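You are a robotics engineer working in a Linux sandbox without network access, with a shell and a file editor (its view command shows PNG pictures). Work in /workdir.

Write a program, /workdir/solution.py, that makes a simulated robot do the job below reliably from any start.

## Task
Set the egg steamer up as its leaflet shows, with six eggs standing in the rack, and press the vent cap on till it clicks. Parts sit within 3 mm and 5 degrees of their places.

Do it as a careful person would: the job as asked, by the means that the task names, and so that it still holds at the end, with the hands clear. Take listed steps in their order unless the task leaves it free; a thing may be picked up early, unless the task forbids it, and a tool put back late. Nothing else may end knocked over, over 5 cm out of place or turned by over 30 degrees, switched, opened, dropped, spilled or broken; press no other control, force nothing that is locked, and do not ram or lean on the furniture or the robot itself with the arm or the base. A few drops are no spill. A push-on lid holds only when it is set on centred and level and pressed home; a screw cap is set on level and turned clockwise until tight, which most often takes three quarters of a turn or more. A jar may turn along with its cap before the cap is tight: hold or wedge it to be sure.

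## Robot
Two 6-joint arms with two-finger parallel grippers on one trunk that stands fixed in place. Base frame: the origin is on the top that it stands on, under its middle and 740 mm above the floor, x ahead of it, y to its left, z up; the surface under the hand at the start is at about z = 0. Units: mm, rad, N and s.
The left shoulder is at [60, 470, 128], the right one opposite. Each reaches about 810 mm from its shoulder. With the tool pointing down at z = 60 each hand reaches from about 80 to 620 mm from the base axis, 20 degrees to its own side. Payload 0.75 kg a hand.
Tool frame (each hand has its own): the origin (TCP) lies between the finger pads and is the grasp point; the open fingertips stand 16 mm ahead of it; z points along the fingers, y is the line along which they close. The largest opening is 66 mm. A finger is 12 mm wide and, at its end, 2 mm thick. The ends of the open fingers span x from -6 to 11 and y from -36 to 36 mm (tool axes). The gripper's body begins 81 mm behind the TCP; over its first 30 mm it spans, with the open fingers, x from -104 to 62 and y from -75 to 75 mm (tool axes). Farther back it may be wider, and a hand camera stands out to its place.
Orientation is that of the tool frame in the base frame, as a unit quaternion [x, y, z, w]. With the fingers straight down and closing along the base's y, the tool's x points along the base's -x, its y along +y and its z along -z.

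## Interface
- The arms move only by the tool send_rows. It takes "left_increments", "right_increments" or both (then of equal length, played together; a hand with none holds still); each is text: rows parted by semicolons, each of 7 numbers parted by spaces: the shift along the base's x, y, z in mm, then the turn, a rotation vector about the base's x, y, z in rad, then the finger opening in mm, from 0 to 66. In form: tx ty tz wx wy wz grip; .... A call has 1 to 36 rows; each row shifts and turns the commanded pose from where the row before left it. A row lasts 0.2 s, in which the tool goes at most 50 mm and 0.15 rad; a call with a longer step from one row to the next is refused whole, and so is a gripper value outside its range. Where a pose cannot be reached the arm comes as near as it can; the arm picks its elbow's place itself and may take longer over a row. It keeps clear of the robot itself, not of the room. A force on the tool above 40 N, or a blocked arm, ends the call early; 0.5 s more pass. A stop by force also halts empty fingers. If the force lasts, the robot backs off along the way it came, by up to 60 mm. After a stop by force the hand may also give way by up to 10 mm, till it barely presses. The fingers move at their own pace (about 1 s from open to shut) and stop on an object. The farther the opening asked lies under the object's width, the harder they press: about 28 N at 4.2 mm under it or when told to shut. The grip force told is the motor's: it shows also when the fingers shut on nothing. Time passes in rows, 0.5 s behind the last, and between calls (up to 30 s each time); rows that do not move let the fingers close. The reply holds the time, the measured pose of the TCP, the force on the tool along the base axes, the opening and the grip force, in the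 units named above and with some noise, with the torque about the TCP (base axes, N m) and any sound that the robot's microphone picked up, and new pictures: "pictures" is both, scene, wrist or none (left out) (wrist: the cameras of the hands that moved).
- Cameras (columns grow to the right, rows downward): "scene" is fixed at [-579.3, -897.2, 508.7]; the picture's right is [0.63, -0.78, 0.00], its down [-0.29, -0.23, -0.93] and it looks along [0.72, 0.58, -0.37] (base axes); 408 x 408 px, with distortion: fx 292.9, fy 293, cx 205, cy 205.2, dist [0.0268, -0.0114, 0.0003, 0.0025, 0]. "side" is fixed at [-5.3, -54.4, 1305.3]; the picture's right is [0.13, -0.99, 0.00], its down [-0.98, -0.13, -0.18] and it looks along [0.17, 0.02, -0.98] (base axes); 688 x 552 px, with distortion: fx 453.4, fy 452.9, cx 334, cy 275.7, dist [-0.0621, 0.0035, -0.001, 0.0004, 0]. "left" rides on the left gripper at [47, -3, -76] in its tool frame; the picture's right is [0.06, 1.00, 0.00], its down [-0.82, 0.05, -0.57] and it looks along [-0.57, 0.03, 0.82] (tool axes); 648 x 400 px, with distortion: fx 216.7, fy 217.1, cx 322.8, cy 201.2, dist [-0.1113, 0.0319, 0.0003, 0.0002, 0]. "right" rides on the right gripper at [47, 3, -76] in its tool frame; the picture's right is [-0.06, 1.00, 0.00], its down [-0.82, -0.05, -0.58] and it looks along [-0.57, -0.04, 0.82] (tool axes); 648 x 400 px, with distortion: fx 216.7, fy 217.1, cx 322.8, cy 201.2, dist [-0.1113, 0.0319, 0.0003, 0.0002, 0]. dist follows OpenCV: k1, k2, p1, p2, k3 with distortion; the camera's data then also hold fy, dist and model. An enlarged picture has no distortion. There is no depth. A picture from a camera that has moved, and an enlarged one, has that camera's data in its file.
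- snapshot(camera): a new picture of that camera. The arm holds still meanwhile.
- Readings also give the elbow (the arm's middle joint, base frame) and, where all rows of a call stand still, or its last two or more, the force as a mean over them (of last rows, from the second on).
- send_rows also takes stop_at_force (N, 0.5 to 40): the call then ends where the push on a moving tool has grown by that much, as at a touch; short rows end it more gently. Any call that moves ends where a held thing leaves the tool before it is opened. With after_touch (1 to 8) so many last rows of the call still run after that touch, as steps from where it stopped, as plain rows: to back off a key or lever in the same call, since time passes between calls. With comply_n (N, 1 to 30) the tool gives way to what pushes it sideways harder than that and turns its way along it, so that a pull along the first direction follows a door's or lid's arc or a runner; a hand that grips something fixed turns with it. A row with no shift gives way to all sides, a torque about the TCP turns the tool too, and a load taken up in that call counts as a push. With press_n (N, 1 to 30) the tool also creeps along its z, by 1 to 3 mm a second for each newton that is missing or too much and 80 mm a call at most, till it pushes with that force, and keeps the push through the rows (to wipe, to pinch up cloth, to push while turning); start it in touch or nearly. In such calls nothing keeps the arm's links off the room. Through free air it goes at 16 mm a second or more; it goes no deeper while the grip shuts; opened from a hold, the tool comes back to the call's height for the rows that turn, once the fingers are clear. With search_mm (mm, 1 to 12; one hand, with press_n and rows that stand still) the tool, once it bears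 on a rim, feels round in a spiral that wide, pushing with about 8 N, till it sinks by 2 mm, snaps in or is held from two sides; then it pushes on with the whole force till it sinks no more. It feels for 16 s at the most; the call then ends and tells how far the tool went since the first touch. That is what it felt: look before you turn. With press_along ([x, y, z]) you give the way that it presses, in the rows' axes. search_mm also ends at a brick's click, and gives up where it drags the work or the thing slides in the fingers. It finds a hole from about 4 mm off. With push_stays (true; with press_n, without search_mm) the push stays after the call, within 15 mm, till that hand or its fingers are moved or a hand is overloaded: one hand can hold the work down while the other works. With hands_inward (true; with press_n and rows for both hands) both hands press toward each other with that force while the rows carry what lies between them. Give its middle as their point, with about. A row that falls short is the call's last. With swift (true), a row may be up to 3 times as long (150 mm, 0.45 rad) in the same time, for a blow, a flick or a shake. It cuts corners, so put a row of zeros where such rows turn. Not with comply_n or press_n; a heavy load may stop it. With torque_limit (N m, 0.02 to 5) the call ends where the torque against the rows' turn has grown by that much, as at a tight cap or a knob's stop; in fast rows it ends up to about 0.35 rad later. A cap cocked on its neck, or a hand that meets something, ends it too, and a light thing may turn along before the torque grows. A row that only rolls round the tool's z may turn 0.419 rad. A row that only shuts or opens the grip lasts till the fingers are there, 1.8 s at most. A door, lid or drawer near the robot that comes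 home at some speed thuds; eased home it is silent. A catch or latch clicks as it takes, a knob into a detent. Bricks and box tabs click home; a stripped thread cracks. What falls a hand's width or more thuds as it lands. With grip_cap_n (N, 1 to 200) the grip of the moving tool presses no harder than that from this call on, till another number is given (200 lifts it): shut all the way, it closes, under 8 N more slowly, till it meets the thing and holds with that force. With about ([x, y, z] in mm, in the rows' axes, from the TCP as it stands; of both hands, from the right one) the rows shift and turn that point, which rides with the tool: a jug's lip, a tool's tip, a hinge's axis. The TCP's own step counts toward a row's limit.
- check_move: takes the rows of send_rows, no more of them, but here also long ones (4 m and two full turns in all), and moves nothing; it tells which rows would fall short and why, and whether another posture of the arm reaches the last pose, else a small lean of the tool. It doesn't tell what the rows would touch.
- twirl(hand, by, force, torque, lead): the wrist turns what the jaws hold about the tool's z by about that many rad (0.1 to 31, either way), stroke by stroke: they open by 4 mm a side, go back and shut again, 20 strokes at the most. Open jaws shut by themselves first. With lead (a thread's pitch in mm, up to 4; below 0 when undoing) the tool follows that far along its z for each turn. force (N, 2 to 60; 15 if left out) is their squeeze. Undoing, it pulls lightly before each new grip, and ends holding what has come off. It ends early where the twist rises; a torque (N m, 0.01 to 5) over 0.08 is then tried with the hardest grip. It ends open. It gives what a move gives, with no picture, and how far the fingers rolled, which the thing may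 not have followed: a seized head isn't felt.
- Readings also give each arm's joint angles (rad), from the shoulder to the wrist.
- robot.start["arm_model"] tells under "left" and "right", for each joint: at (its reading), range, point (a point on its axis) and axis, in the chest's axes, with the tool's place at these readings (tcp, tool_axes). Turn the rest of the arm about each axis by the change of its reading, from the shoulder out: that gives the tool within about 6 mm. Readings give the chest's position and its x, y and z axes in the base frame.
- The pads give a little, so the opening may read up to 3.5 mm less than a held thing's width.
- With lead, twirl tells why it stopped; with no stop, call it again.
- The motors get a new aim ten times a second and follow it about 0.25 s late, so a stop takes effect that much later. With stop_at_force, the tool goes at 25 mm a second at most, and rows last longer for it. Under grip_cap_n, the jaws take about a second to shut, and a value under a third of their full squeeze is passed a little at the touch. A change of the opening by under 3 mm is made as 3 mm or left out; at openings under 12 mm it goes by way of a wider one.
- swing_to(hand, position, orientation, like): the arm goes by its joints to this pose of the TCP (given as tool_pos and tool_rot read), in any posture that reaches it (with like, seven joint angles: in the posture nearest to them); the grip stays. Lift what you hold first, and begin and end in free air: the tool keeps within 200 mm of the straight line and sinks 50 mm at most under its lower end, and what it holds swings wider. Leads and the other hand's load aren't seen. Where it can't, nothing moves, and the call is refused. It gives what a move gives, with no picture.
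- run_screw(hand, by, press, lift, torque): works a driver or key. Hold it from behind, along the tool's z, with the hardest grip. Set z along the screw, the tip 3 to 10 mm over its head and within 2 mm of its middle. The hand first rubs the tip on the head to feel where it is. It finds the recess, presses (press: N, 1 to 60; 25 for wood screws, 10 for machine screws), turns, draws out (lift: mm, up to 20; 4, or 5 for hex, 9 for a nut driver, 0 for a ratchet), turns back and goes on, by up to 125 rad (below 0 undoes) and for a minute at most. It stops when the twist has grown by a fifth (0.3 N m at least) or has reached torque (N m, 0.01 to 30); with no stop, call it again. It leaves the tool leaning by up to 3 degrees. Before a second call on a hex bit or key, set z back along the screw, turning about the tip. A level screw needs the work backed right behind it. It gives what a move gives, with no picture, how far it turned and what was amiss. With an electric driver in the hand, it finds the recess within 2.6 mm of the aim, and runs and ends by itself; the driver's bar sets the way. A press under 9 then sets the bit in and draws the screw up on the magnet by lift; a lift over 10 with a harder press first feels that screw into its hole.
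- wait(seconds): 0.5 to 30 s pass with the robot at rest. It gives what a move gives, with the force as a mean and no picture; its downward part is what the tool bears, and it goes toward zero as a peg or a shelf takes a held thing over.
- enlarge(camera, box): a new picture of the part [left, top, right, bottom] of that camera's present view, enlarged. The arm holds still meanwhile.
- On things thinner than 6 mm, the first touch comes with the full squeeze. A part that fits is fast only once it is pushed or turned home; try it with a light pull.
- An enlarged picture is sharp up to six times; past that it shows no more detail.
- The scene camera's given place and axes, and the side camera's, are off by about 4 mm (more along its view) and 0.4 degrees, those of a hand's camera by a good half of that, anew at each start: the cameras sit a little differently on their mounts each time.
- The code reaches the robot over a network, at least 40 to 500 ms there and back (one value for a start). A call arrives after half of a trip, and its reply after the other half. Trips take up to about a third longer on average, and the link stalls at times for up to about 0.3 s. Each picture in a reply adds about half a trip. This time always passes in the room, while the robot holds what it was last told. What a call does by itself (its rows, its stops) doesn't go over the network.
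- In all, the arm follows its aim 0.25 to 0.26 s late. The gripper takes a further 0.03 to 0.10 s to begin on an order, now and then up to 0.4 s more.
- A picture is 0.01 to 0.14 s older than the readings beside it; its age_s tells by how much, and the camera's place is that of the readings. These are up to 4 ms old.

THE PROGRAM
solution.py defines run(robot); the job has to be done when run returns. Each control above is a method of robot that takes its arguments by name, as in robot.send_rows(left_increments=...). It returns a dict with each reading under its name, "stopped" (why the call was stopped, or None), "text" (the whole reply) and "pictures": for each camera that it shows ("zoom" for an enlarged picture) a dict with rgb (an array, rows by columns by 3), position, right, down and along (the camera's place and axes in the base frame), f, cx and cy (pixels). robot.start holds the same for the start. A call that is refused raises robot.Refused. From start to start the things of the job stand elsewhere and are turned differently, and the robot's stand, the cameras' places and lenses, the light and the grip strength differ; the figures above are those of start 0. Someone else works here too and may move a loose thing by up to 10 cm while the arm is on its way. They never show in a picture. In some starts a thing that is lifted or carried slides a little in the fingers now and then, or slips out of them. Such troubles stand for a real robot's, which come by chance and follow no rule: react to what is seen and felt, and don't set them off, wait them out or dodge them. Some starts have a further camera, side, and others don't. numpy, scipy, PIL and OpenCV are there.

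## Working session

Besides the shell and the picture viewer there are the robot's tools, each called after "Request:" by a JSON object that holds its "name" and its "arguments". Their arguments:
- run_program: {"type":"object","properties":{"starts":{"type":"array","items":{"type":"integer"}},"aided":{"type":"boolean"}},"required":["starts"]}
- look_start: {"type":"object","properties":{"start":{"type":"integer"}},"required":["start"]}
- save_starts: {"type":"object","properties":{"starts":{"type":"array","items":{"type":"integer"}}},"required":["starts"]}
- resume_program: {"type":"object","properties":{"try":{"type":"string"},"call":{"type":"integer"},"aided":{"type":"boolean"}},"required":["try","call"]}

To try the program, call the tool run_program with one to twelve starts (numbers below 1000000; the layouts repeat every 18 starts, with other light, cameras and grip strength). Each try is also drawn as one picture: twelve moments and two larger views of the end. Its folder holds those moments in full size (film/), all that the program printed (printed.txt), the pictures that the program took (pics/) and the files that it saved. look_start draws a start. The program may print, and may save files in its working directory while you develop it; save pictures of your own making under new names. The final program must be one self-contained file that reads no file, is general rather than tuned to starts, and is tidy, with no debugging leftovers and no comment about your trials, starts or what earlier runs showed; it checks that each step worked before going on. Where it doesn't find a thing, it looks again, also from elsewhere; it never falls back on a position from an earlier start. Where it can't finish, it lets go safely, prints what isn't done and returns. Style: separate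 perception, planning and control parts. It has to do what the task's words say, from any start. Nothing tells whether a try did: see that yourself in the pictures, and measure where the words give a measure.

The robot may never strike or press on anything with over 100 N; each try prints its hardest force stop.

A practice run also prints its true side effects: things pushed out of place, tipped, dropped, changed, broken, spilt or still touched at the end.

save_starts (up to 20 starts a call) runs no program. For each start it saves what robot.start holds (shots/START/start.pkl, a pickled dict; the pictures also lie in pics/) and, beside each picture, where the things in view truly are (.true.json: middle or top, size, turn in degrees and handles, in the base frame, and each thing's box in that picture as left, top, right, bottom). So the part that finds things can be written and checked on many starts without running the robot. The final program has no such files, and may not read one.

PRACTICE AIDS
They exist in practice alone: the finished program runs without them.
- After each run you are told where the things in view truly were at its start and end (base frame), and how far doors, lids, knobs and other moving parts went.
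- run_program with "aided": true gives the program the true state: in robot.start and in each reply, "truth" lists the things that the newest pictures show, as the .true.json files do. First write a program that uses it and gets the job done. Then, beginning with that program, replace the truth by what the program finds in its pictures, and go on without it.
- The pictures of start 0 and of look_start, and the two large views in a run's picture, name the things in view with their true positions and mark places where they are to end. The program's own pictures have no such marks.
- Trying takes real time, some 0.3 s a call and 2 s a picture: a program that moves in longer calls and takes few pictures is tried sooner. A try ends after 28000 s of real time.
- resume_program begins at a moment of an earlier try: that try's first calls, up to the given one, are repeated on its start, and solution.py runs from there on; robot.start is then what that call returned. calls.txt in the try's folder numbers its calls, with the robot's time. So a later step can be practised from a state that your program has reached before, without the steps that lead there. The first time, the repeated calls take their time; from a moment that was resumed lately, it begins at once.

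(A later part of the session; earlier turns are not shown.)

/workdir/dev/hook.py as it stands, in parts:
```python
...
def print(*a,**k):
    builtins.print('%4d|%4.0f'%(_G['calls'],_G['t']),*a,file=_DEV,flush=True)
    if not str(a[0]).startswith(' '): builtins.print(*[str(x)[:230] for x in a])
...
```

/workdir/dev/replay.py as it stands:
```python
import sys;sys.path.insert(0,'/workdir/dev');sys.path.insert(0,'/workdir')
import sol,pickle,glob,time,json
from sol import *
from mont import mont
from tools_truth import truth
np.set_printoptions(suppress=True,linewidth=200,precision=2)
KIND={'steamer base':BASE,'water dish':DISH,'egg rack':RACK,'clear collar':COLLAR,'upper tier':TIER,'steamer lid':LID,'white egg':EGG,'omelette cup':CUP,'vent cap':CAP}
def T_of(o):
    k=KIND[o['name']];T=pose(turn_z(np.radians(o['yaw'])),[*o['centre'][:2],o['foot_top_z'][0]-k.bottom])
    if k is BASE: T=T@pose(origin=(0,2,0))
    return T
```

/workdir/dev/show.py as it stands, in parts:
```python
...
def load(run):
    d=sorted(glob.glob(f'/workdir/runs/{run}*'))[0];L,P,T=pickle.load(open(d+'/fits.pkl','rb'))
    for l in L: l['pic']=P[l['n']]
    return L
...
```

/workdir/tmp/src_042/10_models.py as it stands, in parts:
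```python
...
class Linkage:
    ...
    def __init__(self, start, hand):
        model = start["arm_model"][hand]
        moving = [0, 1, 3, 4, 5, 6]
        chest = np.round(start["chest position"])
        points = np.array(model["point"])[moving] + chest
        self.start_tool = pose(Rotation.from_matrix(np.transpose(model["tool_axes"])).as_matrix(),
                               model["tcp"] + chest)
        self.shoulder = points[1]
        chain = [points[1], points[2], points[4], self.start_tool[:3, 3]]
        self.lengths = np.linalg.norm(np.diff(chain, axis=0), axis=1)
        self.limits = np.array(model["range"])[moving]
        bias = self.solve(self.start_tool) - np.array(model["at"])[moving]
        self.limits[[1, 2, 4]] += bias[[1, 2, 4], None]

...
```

```bash
cd /workdir; python - <<'E'
import json,glob,numpy as np
for s in sorted(map(int,[d.split('/')[1] for d in glob.glob('shots/*')]),key=lambda s:(s%18,s)):
    th={}
    for f in glob.glob(f'shots/{s}/pics/*.true.json'):
        for t in json.load(open(f))['things']:
            th[(t['name'],tuple(t['centre']))]=t
    lf=[t for t in th.values() if 'leaflet' in t['name']]
    parts=sorted([t for t in th.values() if 'leaflet' not in t['name']],key=lambda t:-t['centre'][0])
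    print(s%18,s,[(t['centre'][:2],t['size'][:2],t['yaw'],round(t['centre'][0]+t['size'][1]/2)) for t in lf],[(t['name'][-5:],int(t['centre'][0]),int(t['centre'][1])) for t in parts[:3]])
E
cat dev/simplan.py; sed -n 150,232p src/10_models.py
```

```text
0 0 [] [('e egg', 483, 203), ('e cup', 454, -711), ('r lid', 448, -221)]
0 18 [] [('e egg', 483, 203), ('e cup', 454, -711), ('r lid', 448, -221)]
1 1 [([637.0, 4.0], [420.0, 193.0], -90.0, 734)] [('e egg', 553, 410), ('e cup', 466, -451), ('r lid', 438, 12)]
1 19 [([637.0, 4.0], [420.0, 193.0], -90.0, 734)] [('e egg', 553, 410), ('e cup', 466, -451), ('r lid', 438, 12)]
1 37 [([637.0, 4.0], [420.0, 193.0], -90.0, 734)] [('e egg', 553, 410), ('e cup', 466, -451), ('r lid', 438, 12)]
1 505 [([637.0, 4.0], [420.0, 193.0], -90.0, 734)] [('e egg', 553, 410), ('e cup', 466, -451), ('r lid', 438, 12)]
2 2 [] [('e egg', 516, 221), (' tier', 448, -449), ('r lid', 447, -217)]
2 30008 [] [('e egg', 516, 221), (' tier', 448, -449), ('r lid', 447, -217)]
3 3 [([639.0, 0.0], [420.0, 193.0], -90.0, 736)] [('e egg', 529, 426), ('r lid', 455, 0), (' rack', 446, 257)]
3 800013 [] [('e egg', 530, 426), ('r lid', 455, 0), (' rack', 446, 256)]
4 4 [] [('e cup', 572, -479), ('e egg', 493, 402), ('r lid', 455, 0)]
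4 202 [] [('e cup', 572, -479), ('e egg', 493, 402), ('r lid', 455, 0)]
5 5 [([639.0, 0.0], [420.0, 193.0], -90.0, 736)] [(' tier', 537, -311), ('e egg', 500, 432), ('r lid', 454, 25)]
6 6 [([639.0, 0.0], [420.0, 193.0], -90.0, 736)] [('e egg', 589, 345), ('e cup', 504, -480), (' rack', 457, 241)]
6 500010 [([639.0, 0.0], [420.0, 193.0], -90.0, 736)] [('e egg', 589, 344), ('e cup', 504, -481), (' rack', 457, 241)]
7 7 [([639.0, -50.0], [420.0, 193.0], -90.0, 736)] [('t cap', 642, -415), ('e egg', 600, 229), ('e egg', 569, 316)]
8 8 [] [('t cap', 581, -481), ('e egg', 522, 340), ('r lid', 455, -50)]
8 404 [([639.0, -50.0], [420.0, 193.0], -90.0, 736)] [('t cap', 581, -481), ('e egg', 522, 340), ('r lid', 455, -50)]
9 9 [] [('e egg', 573, 422), ('r lid', 410, 27), (' tier', 385, -211)]
9 2007 [([589.0, 50.0], [420.0, 193.0], -90.0, 686)] [('e egg', 573, 422), ('r lid', 410, 27), (' tier', 385, -211)]
9 999999 [([589.0, 50.0], [420.0, 193.0], -90.0, 686)] [('e egg', 573, 422), ('r lid', 410, 27), (' tier', 385, -211)]
10 10 [] [(' tier', 500, -364), ('r lid', 450, -69), ('e egg', 414, 524)]
10 28 [] [(' tier', 500, -364), ('r lid', 450, -69), ('e egg', 414, 524)]
10 46 [] [(' tier', 500, -364), ('r lid', 450, -69), ('e egg', 414, 524)]
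10 700012 [] [(' tier', 500, -364), ('r lid', 450, -69), ('e egg', 414, 524)]
11 11 [([638.0, -97.0], [420.0, 193.0], -90.0, 734)] [('e egg', 509, 428), ('r lid', 451, 12), (' tier', 445, -240)]
11 101 [([638.0, -97.0], [420.0, 193.0], -90.0, 734)] [('e egg', 509, 428), ('r lid', 451, 12), (' tier', 445, -240)]
12 12 [([640.0, -30.0], [420.0, 193.0], -89.0, 736)] [('e egg', 574, 297), ('e egg', 535, 404), (' tier', 443, -230)]
13 13 [([641.0, -30.0], [420.0, 193.0], -91.0, 738)] [('e egg', 554, 292), (' tier', 451, -372), (' rack', 429, 118)]
13 40009 [] [('e egg', 554, 292), (' tier', 451, -372), (' rack', 429, 118)]
14 14 [([639.0, 50.0], [420.0, 193.0], -90.0, 736)] [('e egg', 572, 429), (' tier', 439, -193), ('r lid', 437, 66)]
14 900014 [] [('e egg', 572, 429), (' tier', 439, -193), ('r lid', 437, 66)]
15 15 [] [('e egg', 528, 321), ('e cup', 450, -545), (' rack', 449, 146)]
15 303 [] [('e egg', 528, 321), ('e cup', 450, -545), (' rack', 449, 146)]
16 16 [] [('e egg', 483, 368), ('t cap', 463, -550), (' rack', 444, 200)]
16 1006 [([639.0, -50.0], [420.0, 193.0], -90.0, 736)] [('e egg', 482, 368), ('t cap', 463, -550), (' rack', 443, 200)]
17 17 [] [('e egg', 586, 384), (' tier', 440, -260), ('r lid', 440, -9)]
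17 600011 [([639.0, -35.0], [420.0, 193.0], -91.0, 736)] [('e egg', 586, 384), (' tier', 440, -260), ('r lid', 440, -9)]
"""simplan.py layouts: offline sequence of plans with low routes -> tmp/m0.png"""
from scene import *
rows=[]
for n in map(int,sys.argv[1:]):
    W,C,O,S=scene(n);o=[o for o in O if 'stand' in o['name']][0];C.stand=pose(turn_z(np.radians(o['yaw'])),(*o['centre'][:2],0))
    P=Planner(W,C,lambda *a:True);J=Job.__new__(Job);J.world=W;h='left';img=None;out=[]
    J.off_place=set()
    while J.open_steps():
        step=J.next_step();seat=J.seat_of(step)
        if not W.loose(step.kind) or 'NOPLAN' in out: break
        while True:
            if not W.loose(step.kind): break
            t,plan=P.next_move(W.loose(step.kind),seat,h)
            if not plan: out.append('NOPLAN');break
            h=plan.hand;a=W.arms[h];a.q=a.solve(shifted(t.pose()@plan.grasp,15*UP));a.opening=GRIPS[t.kind].width
            if t.kind is EGG and img is None:
                H=P.terrain([]).heights;img=cv2.resize(cv2.cvtColor(np.uint8(255-np.clip(H*2,0,255)),cv2.COLOR_GRAY2BGR),None,fx=2.5,fy=2.5,interpolation=0)
            W.restart(t,inverse(plan.grasp),np.eye(6),holder=a)
            if t.kind.round:
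                st,drop=P.setting_down(h,t,[plan.seat]);c=time.process_time()
                r=P.low_route(h,t,shifted(st.pose()@inverse(t.local),(drop+22)*UP))
                if r:
                    p=np.array([(T@t.local)[:3,3] for T in r]);z=p[:,2]+t.kind.bottom
                    out.append('%s%d/%d'%(t.kind.name[0],z.max(),8*(z>27).sum()))
                    for x,zz in zip(p,z): cv2.circle(img,tuple(np.int32((x[:2]-TABLE[0])/2+1)),2,(0,170,0) if zz<27 else (0,160,255) if zz<45 else (0,0,255) if zz<85 else (255,0,255),-1)
                else: out.append('NONE-'+t.kind.name)
            W.restart(t,plan.seat.local,np.eye(6),support=plan.seat.support)
            if plan.seat.support: break
            P.relays[t]+=1
    print(n,*out,flush=True);rows.append(img.transpose(1,0,2)[::-1,::-1][40:,60:-40])
cv2.imwrite('/workdir/tmp/m0.png',np.vstack([np.hstack(rows[i:i+2]) for i in range(0,len(rows),2)]))
    [rim(40.55, 51), rim(36.45, 51), rim(23.9, 43), ring(20.3, 20.3, (49.7, 19.7))])
DISH = Kind(
    "water dish",
    [Solid([(-9, 0), (16, 0), (20.5, 19), (18.1, 19), (14.1, 2.8), (-9, 2.8)], STACK_CORE)],
    [rim(20.5, 19), rim(18.1, 19), rim(14.1, 2.8)])
RACK = Kind(
    "egg rack",
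    [block(29, 0, 3, core=STACK_CORE, holes=[(x, y, 18.6) for x, y in RACK_HOLES]),
     block(2.5, 3, 34, core=(22.5, 0))],
    [rim(29, 3)] + [ring(18.55, 3, at=hole) for hole in RACK_HOLES],
    [hollow(ring(18.65, -0.2, at=hole)) for hole in RACK_HOLES])
COLLAR = Kind(
    "clear collar",
    [Solid([(30, 0), (33, 0), (33, 60), (30, 60)], STACK_CORE, clear=True),
     Solid([(33, 54), (35.5, 54), (35.5, 60), (33, 60)], STACK_CORE)],
    [rim(35.5, 60), rim(33, 60)], [hollow(rim(33, 54)), rim(35.5, 54)])
TIER = Kind(
    "upper tier",
    [Solid([(-9, 6.7), (27, 6.7), (27, 0), (29, 0), (29, 6.7), (37.5, 6.7), (37.5, 15), (35.7, 15),
            (33.6, 12), (33.6, 9.5), (-9, 9.5)], STACK_CORE,
           holes=[(x, y, 25) for x, y in TIER_HOLES] + [(x, y, 3.8) for x, y in TIER_VENTS]),
     block(2.5, 8, 35, core=(0, 22.5))],
    [rim(37.5, 15)] + [ring(25.3, 9.5, at=hole) for hole in TIER_HOLES]
    + [ring(3.7, 9.2, at=vent) for vent in TIER_VENTS],
    [hollow(ring(25.05, 6.5, at=hole)) for hole in TIER_HOLES]
    + [hollow(ring(3.8, 6.6, at=vent)) for vent in TIER_VENTS])
LID = Kind(
    "lid",
    [Solid([(30, 0), (33, 0), (33, 24), (18, 38), (-9, 38), (-9, 35), (17, 35), (30, 23)],
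           STACK_CORE, clear=True),
     Solid([(-9, 38), (17, 38), (16, 53.7), (8, 53.7), (8, 59), (6, 63), (-9, 63)])],
    [rim(33, 23.8), rim(18, 37.9), ring(15.9, 53.7, step=1.5), ring(3.85, 63, step=1.0)],
    [ring(16.85, 37.8, step=1.5)])
EGG = Kind("egg", [Solid(egg_profile())], lathes=[egg_profile()], count=6)
CUP = Kind(
    "omelette cup",
    [Solid([(-9, 0), (22, 0), (24, 7), (28, 7), (28, 26),
            (25.2, 26), (22.3, 10), (20, 3), (-9, 3)])],
    [ring(28.05, 26, step=2), ring(25.2, 26, step=2)],
    [ring(28.1, 7.2, step=2), hollow(ring(20.1, 3.5, step=4))], count=2, soft=True)
CAP = Kind(
    "vent cap", [block(15, 0, 16)], [ring(14.2, 16, step=1.5)], [ring(14.9, 1.5, step=1.5)],
    [np.linspace((15, 2), (15, 14), 7)])
PARTS = (BASE, DISH, RACK, EGG, COLLAR, TIER, CUP, LID, CAP)
EGG_STAND = Kind(
    "egg stand", [block(12, 0, 22, core=(80, 48))],
    [ring(12, 22, (80, 48), step=4.0)] + [ring(18.7, 22, at=hole) for hole in RACK_HOLES])

FINGERTIP = np.array([3.0, 0.0, 16.0])      # midway between the fingertips, in the tool frame


def leaning_egg(frame, yaw, tilt):
    """The pose of an egg that leans toward `yaw`, with its middle where it is at `frame`."""
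    middle = (EGG.top + EGG.bottom) / 2 * UP
    return pose(turn_z(yaw) @ turn_y(tilt), apply(frame, middle)) @ pose(origin=-middle)


def finger_corners(side, opening, back):
    """Corners of a finger's section, `back` behind its tip, in the tool frame."""
    inner, outer = 0.07 * back, min(2.15 + 0.39 * back, 27)
    return np.array([(x, side * (opening / 2 + y), FINGERTIP[2] - back)
                     for x in (8.2 + 0.214 * back, -1.7 - 0.302 * back) for y in (inner, outer)])


def finger_edges(opening):
    """The fingertips' silhouette (n x 6) in the hand's own camera."""
    edges = []
    for side in (-1, 1):
        tip, root = (finger_corners(side, opening, back) for back in (0, 35))
        edges += [line(tip[1], root[1]), line(tip[2], root[2]), line(tip[0], tip[2], 0.5)[:-5]]
    return np.vstack(edges)


def finger_hulls(opening):
    """Corners of convex pieces that together cover both fingers."""
    hulls = []
    for side in (-1, 1):
        hulls.append(np.vstack([finger_corners(side, opening, back) for back in (0, 55)]))
        hulls.append(np.array([(x, side * (opening / 2 + y), z) for y in (3, 28)
                               for x, z in ((-20, -39), (20, -39), (28, -48), (31, -56),
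                                            (24, -76), (-20, -90))]))
    return hulls
```

```bash
cd /workdir; python - <<'E'
import json,glob,numpy as np,cv2,os
tiles=[]
for s in range(18):
    f=f'shots/{s}/pics/000_side' 
    if not os.path.exists(f+'.png'): f=f'shots/{s}/pics/000_scene'
    d=json.load(open(f+'.json')); im=cv2.imread(f+'.png')
    K=np.array([[d['f'],0,d['cx']],[0,d.get('fy',d['f']),d['cy']],[0,0,1]])
    R=np.array([d['right'],d['down'],d['along']])
    # redraw from above: x 450..850, y -900..900
    X,Y=np.meshgrid(np.arange(850,450,-3.),np.arange(950,-950,-3.),indexing='ij')
    P=(np.dstack([X,Y,0*X]).reshape(-1,3)-d['position'])@R.T
    uv=cv2.projectPoints(P,np.zeros(3),np.zeros(3),K,np.array(d.get('dist',[0]*5),float))[0].reshape(*X.shape,2).astype(np.float32)
    t=cv2.remap(im,uv[...,0],uv[...,1],cv2.INTER_LINEAR)
    for x,c in((736,(0,0,255)),(686,(255,0,0))):
        t[int((850-x)/3),::4]=c
    cv2.putText(t,f'{s} {f.split("_")[-1]}',(5,15),0,0.5,(0,255,0),1)
    tiles.append(t)
cv2.imwrite('tmp/m0.png',np.vstack([np.hstack(tiles[i:i+2]) for i in range(0,18,2)]))
E
```

```text
(no output)
```

View /workdir/tmp/m0.png

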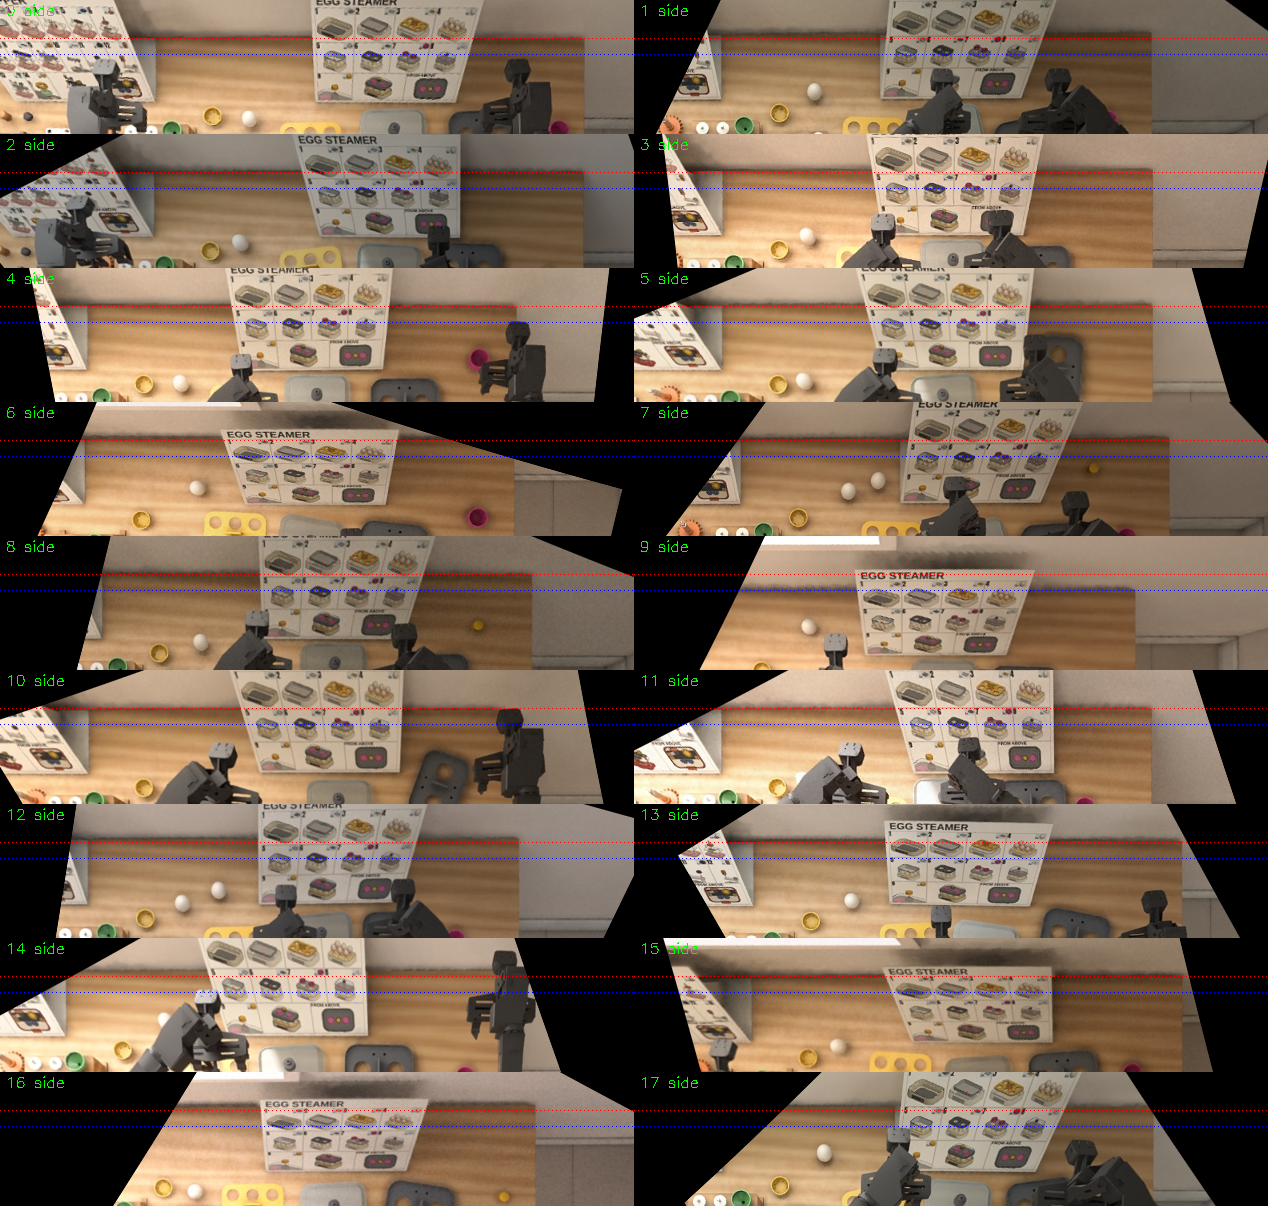

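```bash
cd /workdir; for s in runs/042_start2500*; do echo "== $s $(tail -1 $s/calls.txt)"; grep -v "right hand was stopped" $s/printed.txt; done; python - <<'E'
import json,glob,numpy as np
for f in sorted(glob.glob('runs/042_start250010/pics/*.json')):
    d=json.load(open(f)); n=int(f.split('/')[-1][:3])
    if 290<n<430: print(f.split('/')[-1][:-5], np.round(d['position']).astype(int).tolist(), round(d.get('f',0)),end=' | ')
E
```

```text
== runs/042_start250001 394 825.0 s send_rows
Trying again, as the egg rack is not where it was seen.
The steamer is set up and its vent cap has clicked.
== runs/042_start250002 440 1111.1 s send_rows
The steamer is set up and its vent cap has clicked.
== runs/042_start250003 536 1005.4 s send_rows
Trying again, as the egg is not where it was seen.
Trying again, as the egg was not plainly standing where it was seen.
Trying again, as the egg is not in its place.
The steamer is set up and its vent cap has clicked.
== runs/042_start250004 512 1244.8 s send_rows
Trying again, as the egg is not where it was seen.
Trying again, as the egg was not plainly standing where it was seen.
The steamer is set up and its vent cap has clicked.
== runs/042_start250005 402 947.6 s send_rows
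Trying again, as the egg rack is not in its place.
The steamer is set up and its vent cap has clicked.
== runs/042_start250006 435 954.7 s send_rows
The steamer is set up and its vent cap has clicked.
== runs/042_start250007 486 1239.0 s send_rows
Trying again, as the egg is not in its place.
The steamer is set up and its vent cap has clicked.
== runs/042_start250008 519 1275.4 s send_rows
Trying again, as the left hand was out of reach.
The steamer is set up and its vent cap has clicked.
== runs/042_start250009 483 1015.1 s send_rows
Trying again, as the vent cap is not where it was seen.
Trying again, as no way was found to take the vent cap.
Stopped, as the vent cap could not be set in its place. Not done: vent cap.
== runs/042_start250010 530 1142.7 s send_rows
Trying again, as the clear collar is not in its place.
Trying again, as the egg rack is not in its place.
Trying again, as the egg rack is not in its place.
Trying again, as the steamer is not where it was.
Trying again, as the steamer is not where it was.
Trying again, as the steamer is not where it was.
Trying again, as the steamer is not where it was.
The steamer is set up and its vent cap has clicked.
== runs/042_start250011 503 1036.8 s send_rows
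Trying again, as the egg is not where it was seen.
Trying again, as the egg was not plainly standing where it was seen.
The steamer is set up and its vent cap has clicked.
== runs/042_start250012 562 1046.3 s send_rows
Trying again, as the egg rack is not where it was seen.
Trying again, as the egg rack is not in its place.
Trying again, as the egg was not plainly standing where it was seen.
The steamer is set up and its vent cap has clicked.
292_right [206, -93, 180] 217 | 299_zoom [240, -65, 268] 333 | 301_zoom [283, -59, 262] 314 | 305_zoom [234, -25, 232] 306 | 319_zoom [247, -71, 236] 344 | 321_zoom [288, -67, 241] 332 | 326_zoom [236, -28, 232] 305 | 340_zoom [244, -71, 238] 342 | 343_zoom [286, -67, 241] 332 | 347_zoom [235, -28, 232] 306 | 359_zoom [244, -68, 238] 345 | 362_zoom [219, 43, 243] 294 | 376_zoom [250, -70, 263] 333 | 378_zoom [384, -354, 192] 365 | 381_zoom [381, -348, 132] 285 | 387_right [379, -350, 141] 217 | 389_right [252, -74, 274] 217 | 391_right [253, -73, 217] 217 | 397_right [252, -74, 203] 217 | 401_zoom [244, -66, 293] 345 | 405_zoom [218, -415, 193] 658 | 408_zoom [217, -413, 123] 524 | 412_zoom [216, -412, 118] 480 | 414_zoom [175, -51, 232] 250 | 416_zoom [175, -50, 221] 245 | 422_right [174, -51, 206] 217 | 426_zoom [241, -66, 294] 390 | 428_zoom [318, -524, 193] 658 | 
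```

```bash
cd /workdir; cat src/30_eyes.py
```

```text
# =============================================================================
# Perception: looking for parts and at them
# =============================================================================

class Eyes:
    """Takes pictures and keeps the estimate of the world up to date with them."""

    GOOD_SCORE = 0.45
    STANDING = spread(3, 0.5, 0.002, 0.04)      # doubt about a part that has just been found
    STANDING_EGG = spread(3, 4, 0.01, 0.01)     # an egg may rest in a holder
    LYING_EGG = spread(3, 6, 0.2, 0.2)
    ROLLED_EGG = spread(7, 6, 0.22, 0.22)

    def __init__(self, robot, world):
        self.robot, self.world = robot, world
        self.clutter = Clutter()
        self.lenses = {name: Picture(name, data) for name, data in robot.start["pictures"].items()}
        self.let_downs = []     # (kind, pose) of parts that were not there on a closer look

    # ---- taking pictures

    def snapshot(self, camera):
        return Picture(camera, self.robot.snapshot(camera=camera)["pictures"][camera])

    def shoot(self, camera, points):
        """A picture of that part of a camera's view which holds the points."""
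        lens = self.lenses[camera]
        local = apply(inverse(self.world.camera_pose(lens)), points)
        pixels = lens.project(local[local[:, 2] > 20])
        if len(pixels):
            low, high = np.clip([pixels.min(0) - 25, pixels.max(0) + 25], 0, lens.size)
            if (high - low).min() > 30 and ((high - low) / lens.size).max() < 0.8:
                reply = self.robot.enlarge(camera=camera, box=[int(v) for v in (*low, *high)])
                return Picture(camera, reply["pictures"]["zoom"])
        return self.snapshot(camera)

    def overview(self):
        """Overlapping enlargements that cover the table, if there is a camera over it."""
        if "side" not in self.lenses:
            return []
        strip = np.array([(x, y, 0) for x in (30, 620) for y in (-240, 240)])
        return [self.shoot("side", strip + (0, y, 0)) for y in (-520, -170, 170, 520)]

    # ---- following known parts

    def update(self, picture, thing, doubt=None, gain=0.05, weakest=-1.0):
        """Measure a thing; it is let move by `doubt` if that raises the score by `gain`.

        Returns the fit, or None if the thing does not show where it should.
        """
        fit = self.world.measure(picture, thing)
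        if doubt is not None and fit and fit.score < 0.88:
            wider = self.world.measure(picture, thing, doubt)
            needed = fit.score + min(gain, (1 - fit.score) / 2)
            if wider and wider.score > max(self.GOOD_SCORE, needed):
                self.world.loosen(thing, doubt)
                fit = wider
        if not fit or fit.score < self.GOOD_SCORE or fit.weakest < weakest:
            return None
        self.world.accept(picture, thing, fit)
        return fit

    def confirm(self, picture, thing, first):
        """Whether a loose part is wholly there on a close look, which also refines its pose."""
        self.world.loosen(thing, spread(1, 0.1, 0.001, 0.01))
        weakest = (0.40 if first else 0.30) - 0.08 * self._let_downs_at(thing.kind, thing.pose())
        if self.update(picture, thing, spread(4, 2, 0.02, 0.05), weakest=weakest):
            return True
        self.let_downs.append((thing.kind, thing.pose()))
        return False

    def stands_upright(self, picture, egg):
        """Whether a loose egg that is taken to be upright plainly shows as such."""
        fit = self.world.measure(picture, egg, self.STANDING_EGG)
        return lean(egg.pose()) < 0.05 and fit is not None and fit.score > 0.85

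    def possible_stances(self, egg):
        """Guesses (score, pose, doubt) that cover the ways in which an egg may rest."""
        slants = [(0, 0), *itertools.product(ALL_ROUND[::4], (0.75, 1.6, 2.4)), (0, np.pi)]
        return [(0.0, leaning_egg(egg.pose(), *slant), self.ROLLED_EGG) for slant in slants]

    def narrow_stances(self, picture, egg, guesses):
        """The better guesses at an egg's pose, best first, once a picture has been taken in."""
        narrowed = []
        for score, frame, doubt in guesses:
            fit = self.world.try_out(picture, EGG, frame, doubt, egg)
            if fit and fit.score > 0.4:
                doubt = np.linalg.inv(np.linalg.inv(doubt) + fit.weight)
                doubt += spread(1.2, 1.2, 0.01, 0.01)
                narrowed.append((score + fit.score, nudged(frame, fit.twist), doubt))
        return sorted(narrowed, key=lambda guess: -guess[0])[:10]

    def _let_downs_at(self, kind, frame):
        return sum(other is kind and distance(place, frame) < 15 for other, place in self.let_downs)

    def look(self, hand, things):
        """A picture of things from a hand's camera."""
        return self.shoot(hand, np.vstack([thing.points() for thing in things]))

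    def take_bearings(self, picture):
        """Place a hand's camera, however wrongly it is read, by the large parts."""
        self.world.sight_fingers(picture)
        large = [thing for thing in self.world.things if not thing.kind.round and not thing.holder]
        large.sort(key=lambda thing: -self.world.outline_of(picture, thing)[1])
        fit = large and self.world.measure_together(picture, large)
        if fit and fit.score > 0.4:
            self.world.accept(picture, large[0], fit)
        for thing in large:
            if self.world.outline_of(picture, thing)[1] > 0.5:
                self.update(picture, thing)

    def follow_steamer(self, picture):
        """Measure the steamer as a whole and part by part. Returns False if it has gone."""
        stack = self.world.steamer()
        fit = self.world.measure_together(picture, stack)
        for poor, moved in ((0.6, spread(6, 0, 0, 0.04)), (0.4, spread(18, 0, 0, 0.08))):
            if fit and fit.score < poor:
                if fit.score < 0.45:
                    self.world.unsettle(picture.camera)
                wider = self.world.measure_together(picture, stack, moved)
                if wider.score > max(0.5, fit.score + 0.15):
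                    self.world.loosen(stack[0], moved)
                    fit = wider
        if fit and fit.score < 0.33:
            return False
        if fit:
            self.world.accept(picture, stack[0], fit)
        for thing in stack:
            shifts = spread(2, 0, 0, 0.015) if thing.kind in (BASE, RACK) else None
            if not thing.kind.round and self.world.outline_of(picture, thing)[1] > 0.17:
                self.update(picture, thing, shifts, gain=0.12)
        return True

    # ---- finding parts

    def discover(self, pictures, least_score, heights=(0.0,)):
        """Add the missing parts that show in the pictures, standing at one of the heights."""
        for kind in (TIER, BASE, RACK, LID, COLLAR, DISH, CUP, EGG, CAP):
            missing = kind.count - len(self.world.all_of(kind))
            found = self.sightings(pictures, kind, heights, missing + 3) if missing else []
            for score, picture, frame, doubt in found:
                score -= 0.1 * kind.round + 0.1 * self._let_downs_at(kind, frame)
                if score > least_score and missing and self._is_free(picture, kind, frame):
                    self._anchor(picture, self.world.add(kind, frame, doubt))
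                    missing -= 1
        self.discover_stand(pictures)
        for picture in pictures:
            self.clutter.add(picture, self.world)

    def discover_stand(self, pictures):
        """Keep track of the egg stand, as long as there are eggs to be carried past it."""
        if not self.world.loose(EGG):
            return
        if self.clutter.stand is not None:
            fits = [self.world.try_out(picture, EGG_STAND, self.clutter.stand, self.STANDING)
                    for picture in pictures]
            if max((fit.score for fit in fits if fit and fit.seen > 0.6), default=1) > 0.4:
                return
        found = self.sightings(pictures, EGG_STAND, [0.0], 2)
        self.clutter.stand = next((frame for score, _, frame, _ in found if score > 0.55), None)

    def rediscover_steamer(self, pictures, least_score):
        """Find the steamer, with all on it, by its topmost rim. Returns whether it showed."""
        stack = self.world.steamer()
        base, was = stack[0], stack[0].local
        top = max((thing for thing in stack if thing.kind in (BASE, COLLAR, TIER, LID)),
                  key=lambda thing: thing.pose()[2, 3])
        rim = top.pose()
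        places = [(1.0, picture, rim) for picture in pictures[:1]]
        places += self._places(pictures, top.kind, [rim[2, 3]], 3)[:3]
        best = least_score, None, was, None
        for _, picture, frame in places:
            yaw = wrapped(heading(frame) - heading(rim), np.pi)
            move = pose(turn_z(yaw), (*frame[:2, 3], 0)) @ pose(origin=(*-rim[:2, 3], 0))
            base.local = move @ was
            close = self.look(picture.camera, stack)
            fit = self.world.measure_together(close, stack, spread(5, 0, 0, 0.05))
            if fit and fit.score > best[0]:
                best = fit.score, close, base.local, fit
            if best[0] > 0.7:
                break
        _, picture, base.local, fit = best
        if fit:
            self.world.loosen(base, spread(40, 0, 0, 0.3))
            self.world.accept(picture, base, fit)
            self.world.loosen(base, spread(2, 0, 0, 0.02))
        return fit is not None

    def _anchor(self, picture, thing):
        """Tie a new thing to the camera that found it, whose errors it shares."""
        fit = self.world.measure(picture, thing)
        self.world.loosen(thing, spread(40, 0, 0, 0.3 * (not thing.kind.round)))
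        if fit:
            self.world.accept(picture, thing, fit)

    def _places(self, pictures, kind, heights, most):
        """(match, picture, pose) for where a part may stand at one of the heights, best first."""
        places = []
        for picture, height in itertools.product(pictures, heights):
            finder = Finder(picture, self.world.camera_pose(picture))
            if finder.eye[2] > height + 120:
                places += [(match, picture, frame) for match, frame
                           in finder.places(kind, height - kind.bottom, most)]
        return sorted(places, key=lambda place: -place[0])

    def sightings(self, pictures, kind, heights, most):
        """(score, picture, pose, doubt) for the likeliest free places of a kind, best first."""
        found, tried = [], []
        for _, picture, frame in self._places(pictures, kind, heights, most + kind.count):
            new = all(np.linalg.norm((frame - other)[:3, 3]) > 15 for other in tried)
            if new and len(tried) < most and self._is_free(picture, kind, frame):
                tried.append(frame)
                sighting = self._best_stance(picture, kind, frame)
                if sighting and sighting[0][0] > 0.33 and (kind.round or picture.camera != "side"):
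                    close = self.shoot(picture.camera, apply(frame, kind.skin))
                    sighting = self._best_stance(close, kind, frame)
                found += sighting
        return sorted(found, key=lambda sighting: -sighting[0])

    def _best_stance(self, picture, kind, frame):
        """A list of the one sighting that fits best at a place, or an empty one."""
        stances = [(frame, self.STANDING_EGG if kind is EGG else self.STANDING, 0)]
        if kind is EGG:
            rise = 7 if frame[2, 3] > EGG.top + 10 else -4      # lying on the rack or on the table
            place = frame[:3, 3] + rise * UP
            stances += [(pose(turn_z(yaw) @ turn_y(1.52), place), self.LYING_EGG, 0.04)
                        for yaw in np.arange(6) * np.pi / 3]
        found = []
        for start, doubt, handicap in stances:
            fit = self.world.try_out(picture, kind, start, doubt)
            if fit and fit.seen > 0.45:
                strain = fit.twist @ np.linalg.solve(doubt + spread(12, 6, 0.03, 0.05), fit.twist)
                score = (fit.score + fit.weakest) / 2 - handicap - 0.01 * strain
                level = np.r_[fit.twist[:2], 0, fit.twist[3:] * (handicap > 0, handicap > 0, 1)]
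                found.append((score, picture, nudged(start, level), doubt))
                if score > 0.8 and not handicap:
                    break
        return sorted(found, key=lambda sighting: -sighting[0])[:1]

    def _is_free(self, picture, kind, frame):
        """Whether a part could stand at a pose, and is not just a known one seen from afar."""
        eye, raised = self.world.camera_pose(picture)[:3, 3], frame[2, 3] + kind.bottom > 20
        if raised and distance(frame, self.world.all_of(BASE)[0].pose()) > BASE.radius:
            return False
        for other in self.world.things:
            if other.holder or (kind is EGG_STAND and other.kind is EGG):
                continue
            middle = apply(inverse(other.pose()), frame[:3, 3])
            outside = np.linalg.norm(np.maximum(np.abs(middle[:2]) - other.kind.half_size, 0))
            if outside < 0.3 * kind.half_size[1] and (other.kind.round or not raised):
                return False
            off_sight = np.cross(unit(frame[:3, 3] - eye), other.pose()[:3, 3] - eye)
            if other.kind is kind and np.linalg.norm(off_sight) < 0.7 * kind.radius:
                return False
        return True
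```

```bash
cd /workdir; python - <<'E'
from PIL import Image, ImageDraw
import glob
fs=[f for f in sorted(glob.glob('runs/042_start250010/pics/*.png')) if 255<int(f.split('/')[-1][:3])<377]
print(len(fs))
fs=fs[-20:]
W=Image.new('RGB',(1600,5*250))
for k,f in enumerate(fs):
    i=Image.open(f).convert('RGB'); i.thumbnail((398,248)); ImageDraw.Draw(i).text((3,3),f.split('/')[-1],fill=(255,0,0)); W.paste(i,(400*(k%4),250*(k//4)))
W.save('tmp/m0.png')
E
cat dev/hook.py; cat dev/scene.py
```

```text
24


# ---------------- DEV HOOK (not part of the final program) ----------------
import pickle, time, sys, traceback, builtins
np.set_printoptions(suppress=True, linewidth=200, precision=1)
_KIND={'steamer base':BASE,'water dish':DISH,'egg rack':RACK,'clear collar':COLLAR,'upper tier':TIER,'steamer lid':LID,'white egg':EGG,'omelette cup':CUP,'vent cap':CAP}
_DEV=open('dev.txt','w')
_G=dict(t=0,calls=0,pic=0,truth=[],job=None)
_OPT=globals().get('_OPT',{})
def print(*a,**k):
    builtins.print('%4d|%4.0f'%(_G['calls'],_G['t']),*a,file=_DEV,flush=True)
    if not str(a[0]).startswith(' '): builtins.print(*[str(x)[:230] for x in a])
_LOG=[];_MOV=[];_PICS={};_TRUTH=[]
class _Robot:
    def __init__(s,r):
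        s.r=r;s.Refused=r.Refused;s.start=dict(r.start)
        if _OPT.get('noside'): s.start['pictures']={k:v for k,v in r.start['pictures'].items() if k!='side'}
    def __getattr__(s,n):
        def f(**k):
            r=getattr(s.r,n)(**k);_G['calls']+=1;_G['t']=r.get('t',_G['t']);_G['reply']=r
            if r.get('pictures'):
                _G['truth']=r.get('truth',[]);_TRUTH.append((_G['calls'],_G['t'],_G['truth']))
                for d in r['pictures'].values(): d['call']=_G['calls'];d['truth']=_G['truth']
            extra=[x for x in r if x not in('stopped','text','t','pictures','truth') and not x.startswith(('left_','right_','chest','left joints','right joints'))]
            if n=='send_rows' and (r.get('stopped') or extra or 'press_n' in k): print('   REPLY',r.get('stopped'),{x:r[x] for x in extra},r['left_contact_force'],r['right_contact_force'])
            return r
        return f
_pinit=Picture.__init__
def _pi(p,c,d):
    _pinit(p,c,d);p.n=d.get('call',0);p.truth=d.get('truth',[]);p.data={k:v for k,v in d.items() if k not in('rgb','truth')}
Picture.__init__=_pi
def _true(p,kind,T):
    c=[o for o in p.truth if _KIND.get(o['name']) is kind]
    if not c: return ''
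    o=min(c,key=lambda o:np.hypot(*(np.array(o['centre'][:2])-T[:2,3])))
    mid=apply(T,(0,-2*(kind is BASE),(kind.top+kind.bottom)/2))
    return ' | err %s lean %.0f true tilt %s yawerr %.1f'%(mid-o['centre'],np.degrees(lean(T)),o.get('tilt'),0 if kind.round else np.degrees(wrapped(heading(T)-np.radians(o['yaw']),np.pi)))
_try=World.try_out
def _tryout(W,p,kind,frame,doubt,thing=None):
    sl=W._slopes(p,frame[:3,3],thing);S=sl@W.covariance@sl.T+doubt;f=_try(W,p,kind,frame,doubt,thing)
    if p.n not in _PICS: _PICS[p.n]=dict(p.data,rgb=cv2.imencode('.jpg',p.rgb,[1,97])[1],truth=p.truth)
    a=W.arms.get(p.camera)
    _LOG.append(dict(n=p.n,cam=p.camera,camT=W.camera_pose(p),tool=a and a.tool(),q=a and a.q,opening=a and a.opening,kind=kind.name,T0=frame,S=S,held=bool(thing and thing.holder),known=bool(thing),
        T=nudged(frame,f.twist) if f else None,score=f and f.score,weakest=f and f.weakest,seen=f and f.seen,bodies=[(k.name,T) for k,T in W.bodies_near(frame,kind.radius+70,thing)]))
    if thing: print('      #%d %s %s%s%s'%(p.n,p.camera,kind.name,' held' if thing.holder else '',' wide' if np.any(doubt) else ''),'none' if f is None else 'sc %.2f wk %.2f seen %.2f %s %s'%(f.score,f.weakest,f.seen,f.twist[:3],np.degrees(f.twist[3:])))
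    return f
World.try_out=_tryout
_mt=World.measure_together
def _together(W,p,things,doubt=0):
    if p.n not in _PICS: _PICS[p.n]=dict(p.data,rgb=cv2.imencode('.jpg',p.rgb,[1,97])[1],truth=p.truth)
    f=_mt(W,p,things,doubt)
    if f: print('      #%d JOINT %d sc %.2f wk %.2f'%(p.n,len(things),f.score,f.weakest),f.twist[:3],np.degrees(f.twist[3:]))
    return f
World.measure_together=_together
_press=Hand.press
def _pr(h,f):
    c=_G['calls'];T=h.arm.tool();r=_press(h,f);print('  PRESS',r,'calls',_G['calls']-c,twist_between(T,h.arm.tool())[:3],np.degrees(twist_between(T,h.arm.tool())[3:]));return r
Hand.press=_pr
_acc=World.accept
def _accept(W,p,t,f):
    _acc(W,p,t,f);s=_true(p,t.kind,t.pose())
    if s: print('         ->',t.kind.name,s)
World.accept=_accept
_sg=Eyes.sightings
def _sightings(E,ps,kind,*a):
    r=_sg(E,ps,kind,*a)
    for sc,p,T,_ in r:
        if sc>.3: print('    sighting #%d %s %.2f %s lean %.0f%s'%(p.n,kind.name,sc,T[:3,3].round(),np.degrees(lean(T)),_true(p,kind,T)))
    return r
Eyes.sightings=_sightings
_follow=Hand.follow
def _drv(h,tools,pace):
    T0=h.arm.tool();_follow(h,tools,pace)
    _MOV.append(dict(h=h.name,q=h.arm.q.copy(),n=len(tools),pace=pace,err=twist_between(tools[-1],h.arm.tool()),way=twist_between(T0,tools[-1]),F=_G['reply'][h.name+'_contact_force'],t=_G['t'],call=_G['calls']))
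Hand.follow=_drv
_settle=Hand.settle
def _set(h,goal,across,up,tries,pace=15.,point=(0,0,0)):
    c=_G['calls'];_settle(h,goal,across,up,tries,pace,point);e=twist_between(goal,h.arm.tool())
    print('      settle %.1f/%.1f calls %d'%(across,up,_G['calls']-c),apply(h.arm.tool(),point)-apply(goal,point),np.degrees(e[3:]),'F',_G['reply'].get(h.name+'_contact_force'))
Hand.settle=_set
_mf=Seat.misfit
def _misfit(s,t,height=0.):
    r=_mf(s,t,height)
    if t.holder: print('      misfit',t.kind.name,r,(inverse(s.pose())@t.pose())[:3,3])
    return r
Seat.misfit=_misfit
_sf=Hand.set_fingers
def _setf(h,*a,**k):
    _sf(h,*a,**k);print('      fingers',a,h.arm.opening,_G['reply'][h.name+'_grasp_force'])
Hand.set_fingers=_setf
_nm=Planner.next_move
def _next(P,things,seat,w):
    t,p=_nm(P,things,seat,w)
    if p: print(' PLAN',t.kind.name,t.pose()[:3,3].round(),p.hand,'cost %.1f tilt %.2f'%(p.cost,np.pi-lean(t.pose()@p.grasp)),'' if p.seat.support else 'RELAY %s'%p.seat.local[:3,3])
    return t,p
Planner.next_move=_next
_ins=Job.inspect
def _inspect(J,step):
    try: _ins(J,step)
    finally:
        S=J.seat_of(step).pose()
        for t in J.world.all_of(step.kind):
            L=inverse(S)@t.pose()
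            if distance(L,pose())<25: print((' SLIDE' if t in J.off_place else ' SEATED') if t.support else ' OFF',t.kind.name,L[:3,3],J.seat_of(step).misfit(t),'lean %.1f yaw %.1f'%(np.degrees(lean(L)),0 if t.kind.round else np.degrees(wrapped(heading(L),np.pi))))
Job.inspect=_inspect
_adj=Job.adjust
def _adjust(J,step):
    print(' ADJUST',step.kind.name,J.part_at(step).local[:3,3]);_adj(J,step)
Job.adjust=_adjust
_drag=Hand.drag
def _dr(h,goal):
    c=_G['calls'];T=h.arm.tool();_drag(h,goal);print('      drag calls',_G['calls']-c,'wanted',twist_between(T,goal)[:3],'miss',twist_between(goal,h.arm.tool())[:3])
Hand.drag=_dr
if _OPT.get('push'):
    _att=Job.attempt
    def _attempt(J,step):
        so=Job.seat_of
        if step.kind is COLLAR and J.tries[step]==1:
            Job.seat_of=lambda J,s:Seat(so(J,s).support,shifted(so(J,s).local,np.array([*_OPT['push'],0])*(s.kind is RACK)))
            try: J.adjust(STEPS[1])
            except Mishap: pass
            Job.seat_of=so;J.off_place.clear();J.placings[STEPS[1]]=1
        _att(J,step)
    Job.attempt=_attempt
_run=run
def run(robot):
    global STEPS
    t0=time.process_time()
    if '_OPTS' in globals(): _OPT.update(min(_OPTS.items(),key=lambda kv:np.linalg.norm(np.subtract(kv[0],robot.start['pictures']['side']['position'])))[1]);print('OPT',_OPT)
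    if _OPT.get('skip'): STEPS=tuple(x for x in STEPS if x.kind.name not in _OPT['skip'])
    try: _run(_Robot(robot))
    except Exception: builtins.print(traceback.format_exc()[-900:]);print('  '+traceback.format_exc())
    pickle.dump((_LOG,_PICS,_TRUTH),open('fits.pkl','wb'));pickle.dump(_MOV,open('moves.pkl','wb'));print('cpu %.0f t %.0f calls %d'%(time.process_time()-t0,_G['t'],_G['calls']))
_gc=Planner.guard_cost
def _guard(P,h,T,o):
    c=_G['calls'];r=_gc(P,h,T,o)
    if _G['calls']>c: print('    guard',r,T[:3,3],'tilt %.2f head %.0f'%(np.pi-lean(T),np.degrees(heading(T))),_G['reply']['text'][:90])
    return r
Planner.guard_cost=_guard
_lr=Planner.low_route
def _low(P,h,t,goal):
    c=time.process_time();r=_lr(P,h,t,goal)
    if r:
        p=np.array([(T@t.local)[:3,3] for T in r])
        print('    LOW %s %.1fs len %.0f'%(t.kind.name,time.process_time()-c,np.linalg.norm(np.diff(p[:,:2],axis=0),axis=1).sum()),'stand' if P.clutter.stand is not None else 'NOSTAND',' '.join('%.0f'%z for z in p[::3,2]+t.kind.bottom))
    else: print('    LOW NONE',t.kind.name)
    return r
Planner.low_route=_low
_ns=Eyes.narrow_stances
def _narrow(E,p,egg,g):
    r=_ns(E,p,egg,g);_G['sp']=p
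    print('      narrow #%d'%p.n,' '.join('%.2f/%.0f@%.0f'%(s,np.degrees(lean(T)),np.degrees(np.arctan2(T[1,2],T[0,2]))) for s,T,_ in r[:7]));return r
Eyes.narrow_stances=_narrow
_st=Search.stance
def _stance(S,egg):
    r=_st(S,egg);print(' STANCE','seated' if egg.support else 'loose',r and r[0][:3,3].round(),r and _true(_G['sp'],EGG,r[0]));return r
Search.stance=_stance
if True:
    import random
    _rng=random.Random();_snd=Hand._send;_G['drops']=0;_fol=Hand.follow
    def _send(h,commands,**o):
        t=h.world.held()
        if t and t.kind.name in _OPT.get('drop',()) and len(h.world.steamer())>=_OPT.get('late',0) and len(commands)>22 and _G['drops']<_OPT.get('most',4) and _G.get('dropped')!=len(h.world.steamer()):
            _rng.seed(int(1e4*abs(h.arm.q.sum()))+_OPT.get('seed',0))
            low=[k for k in range(4,min(len(commands)-5,33)) if (h.arm.tool(h.linkage.solve(commands[k]))@t.local)[2,3]+t.kind.bottom<_OPT.get('below',30) or k>len(commands)-11]
            if low:
                k=_rng.choice(low[-5:] if _rng.random()<.4 else low);_G['drops']+=1;_G['dropped']=len(h.world.steamer())
                rows=[h._row(c) for c in commands[:k]];h.opening=GRIPS[t.kind].release;rows+=[h._row(c) for c in commands[k:k+3]]
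                r=h.robot.send_rows(**{h.name+'_increments':';'.join(rows)});h._read(r);h.lost_load=True
                print(' DROP',t.kind.name,'row',k,'of',len(commands),t.pose()[:3,3].round(),r.get('heard'));raise Mishap('the test let go')
        _snd(h,commands,**o)
    Hand._send=_send
_work0=Job.work
def _work1(J):
    try: _work0(J)
    except GiveUp: raise
    except Exception:
        builtins.print(traceback.format_exc()[-1200:]);raise
Job.work=_work1
"""Offline world from runs/013 survey + truth"""
from replay import *
def scene(n,cams=('side',)):
    S=pickle.load(open(f'/workdir/runs/013_start{n}/survey.pkl','rb'))
    W=World(S['start']);C=Clutter();others=[]
    for o in S['truth']:
        if o['name'] in KIND:
            T=T_of(o)
            if KIND[o['name']] is EGG and o['tilt']>45: T=pose(turn_z(-1.2)@turn_y(1.52),o['centre'])
            if all(distance(T,t.pose())>10 for t in W.things): W.add(KIND[o['name']],T,spread(1,1,.01,.01))
        else: others.append(o)
    for i,o in enumerate(S['pics']):
        if (o['cam']=='side')!=('side' in cams) or i==0: continue
        p=Picture(o['cam'],dict(o['pic'],rgb=cv2.imdecode(o['pic']['rgb'],1)))
        if o['q'] is not None: W.arms[o['cam']].q=o['q'];Eyes.take_bearings(type('E',(Eyes,),{'__init__':lambda s:setattr(s,'world',W)})(),p)
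        C.add(p,W)
    return W,C,others,S
if __name__=='__main__':
    rows=[]
    for n in map(int,sys.argv[1:]):
        W,C,O,S=scene(n);W2,C2,_,_=scene(n,('hand',))
        p=Picture('side',dict(S['pics'][0]['pic'],rgb=cv2.imdecode(S['pics'][0]['pic']['rgb'],1)))
        g=level_grid(np.array([-90,-700.]),np.array([720,840.]),3,15.)
        img=np.uint8(sample(p.rgb,p.project(apply(inverse(p.given),g))))[...,::-1]
        ms=[img]
        for c in(C,C2):
            m=c.around(g.reshape(-1,3)).reshape(g.shape[:2]);ms.append(cv2.applyColorMap(np.uint8(255*np.clip(m,0,1)),cv2.COLORMAP_JET))
        rows.append(np.hstack([m.transpose(1,0,2)[::-1,::-1] for m in ms]))
    cv2.imwrite('/workdir/tmp/m0.png',np.vstack(rows))
```

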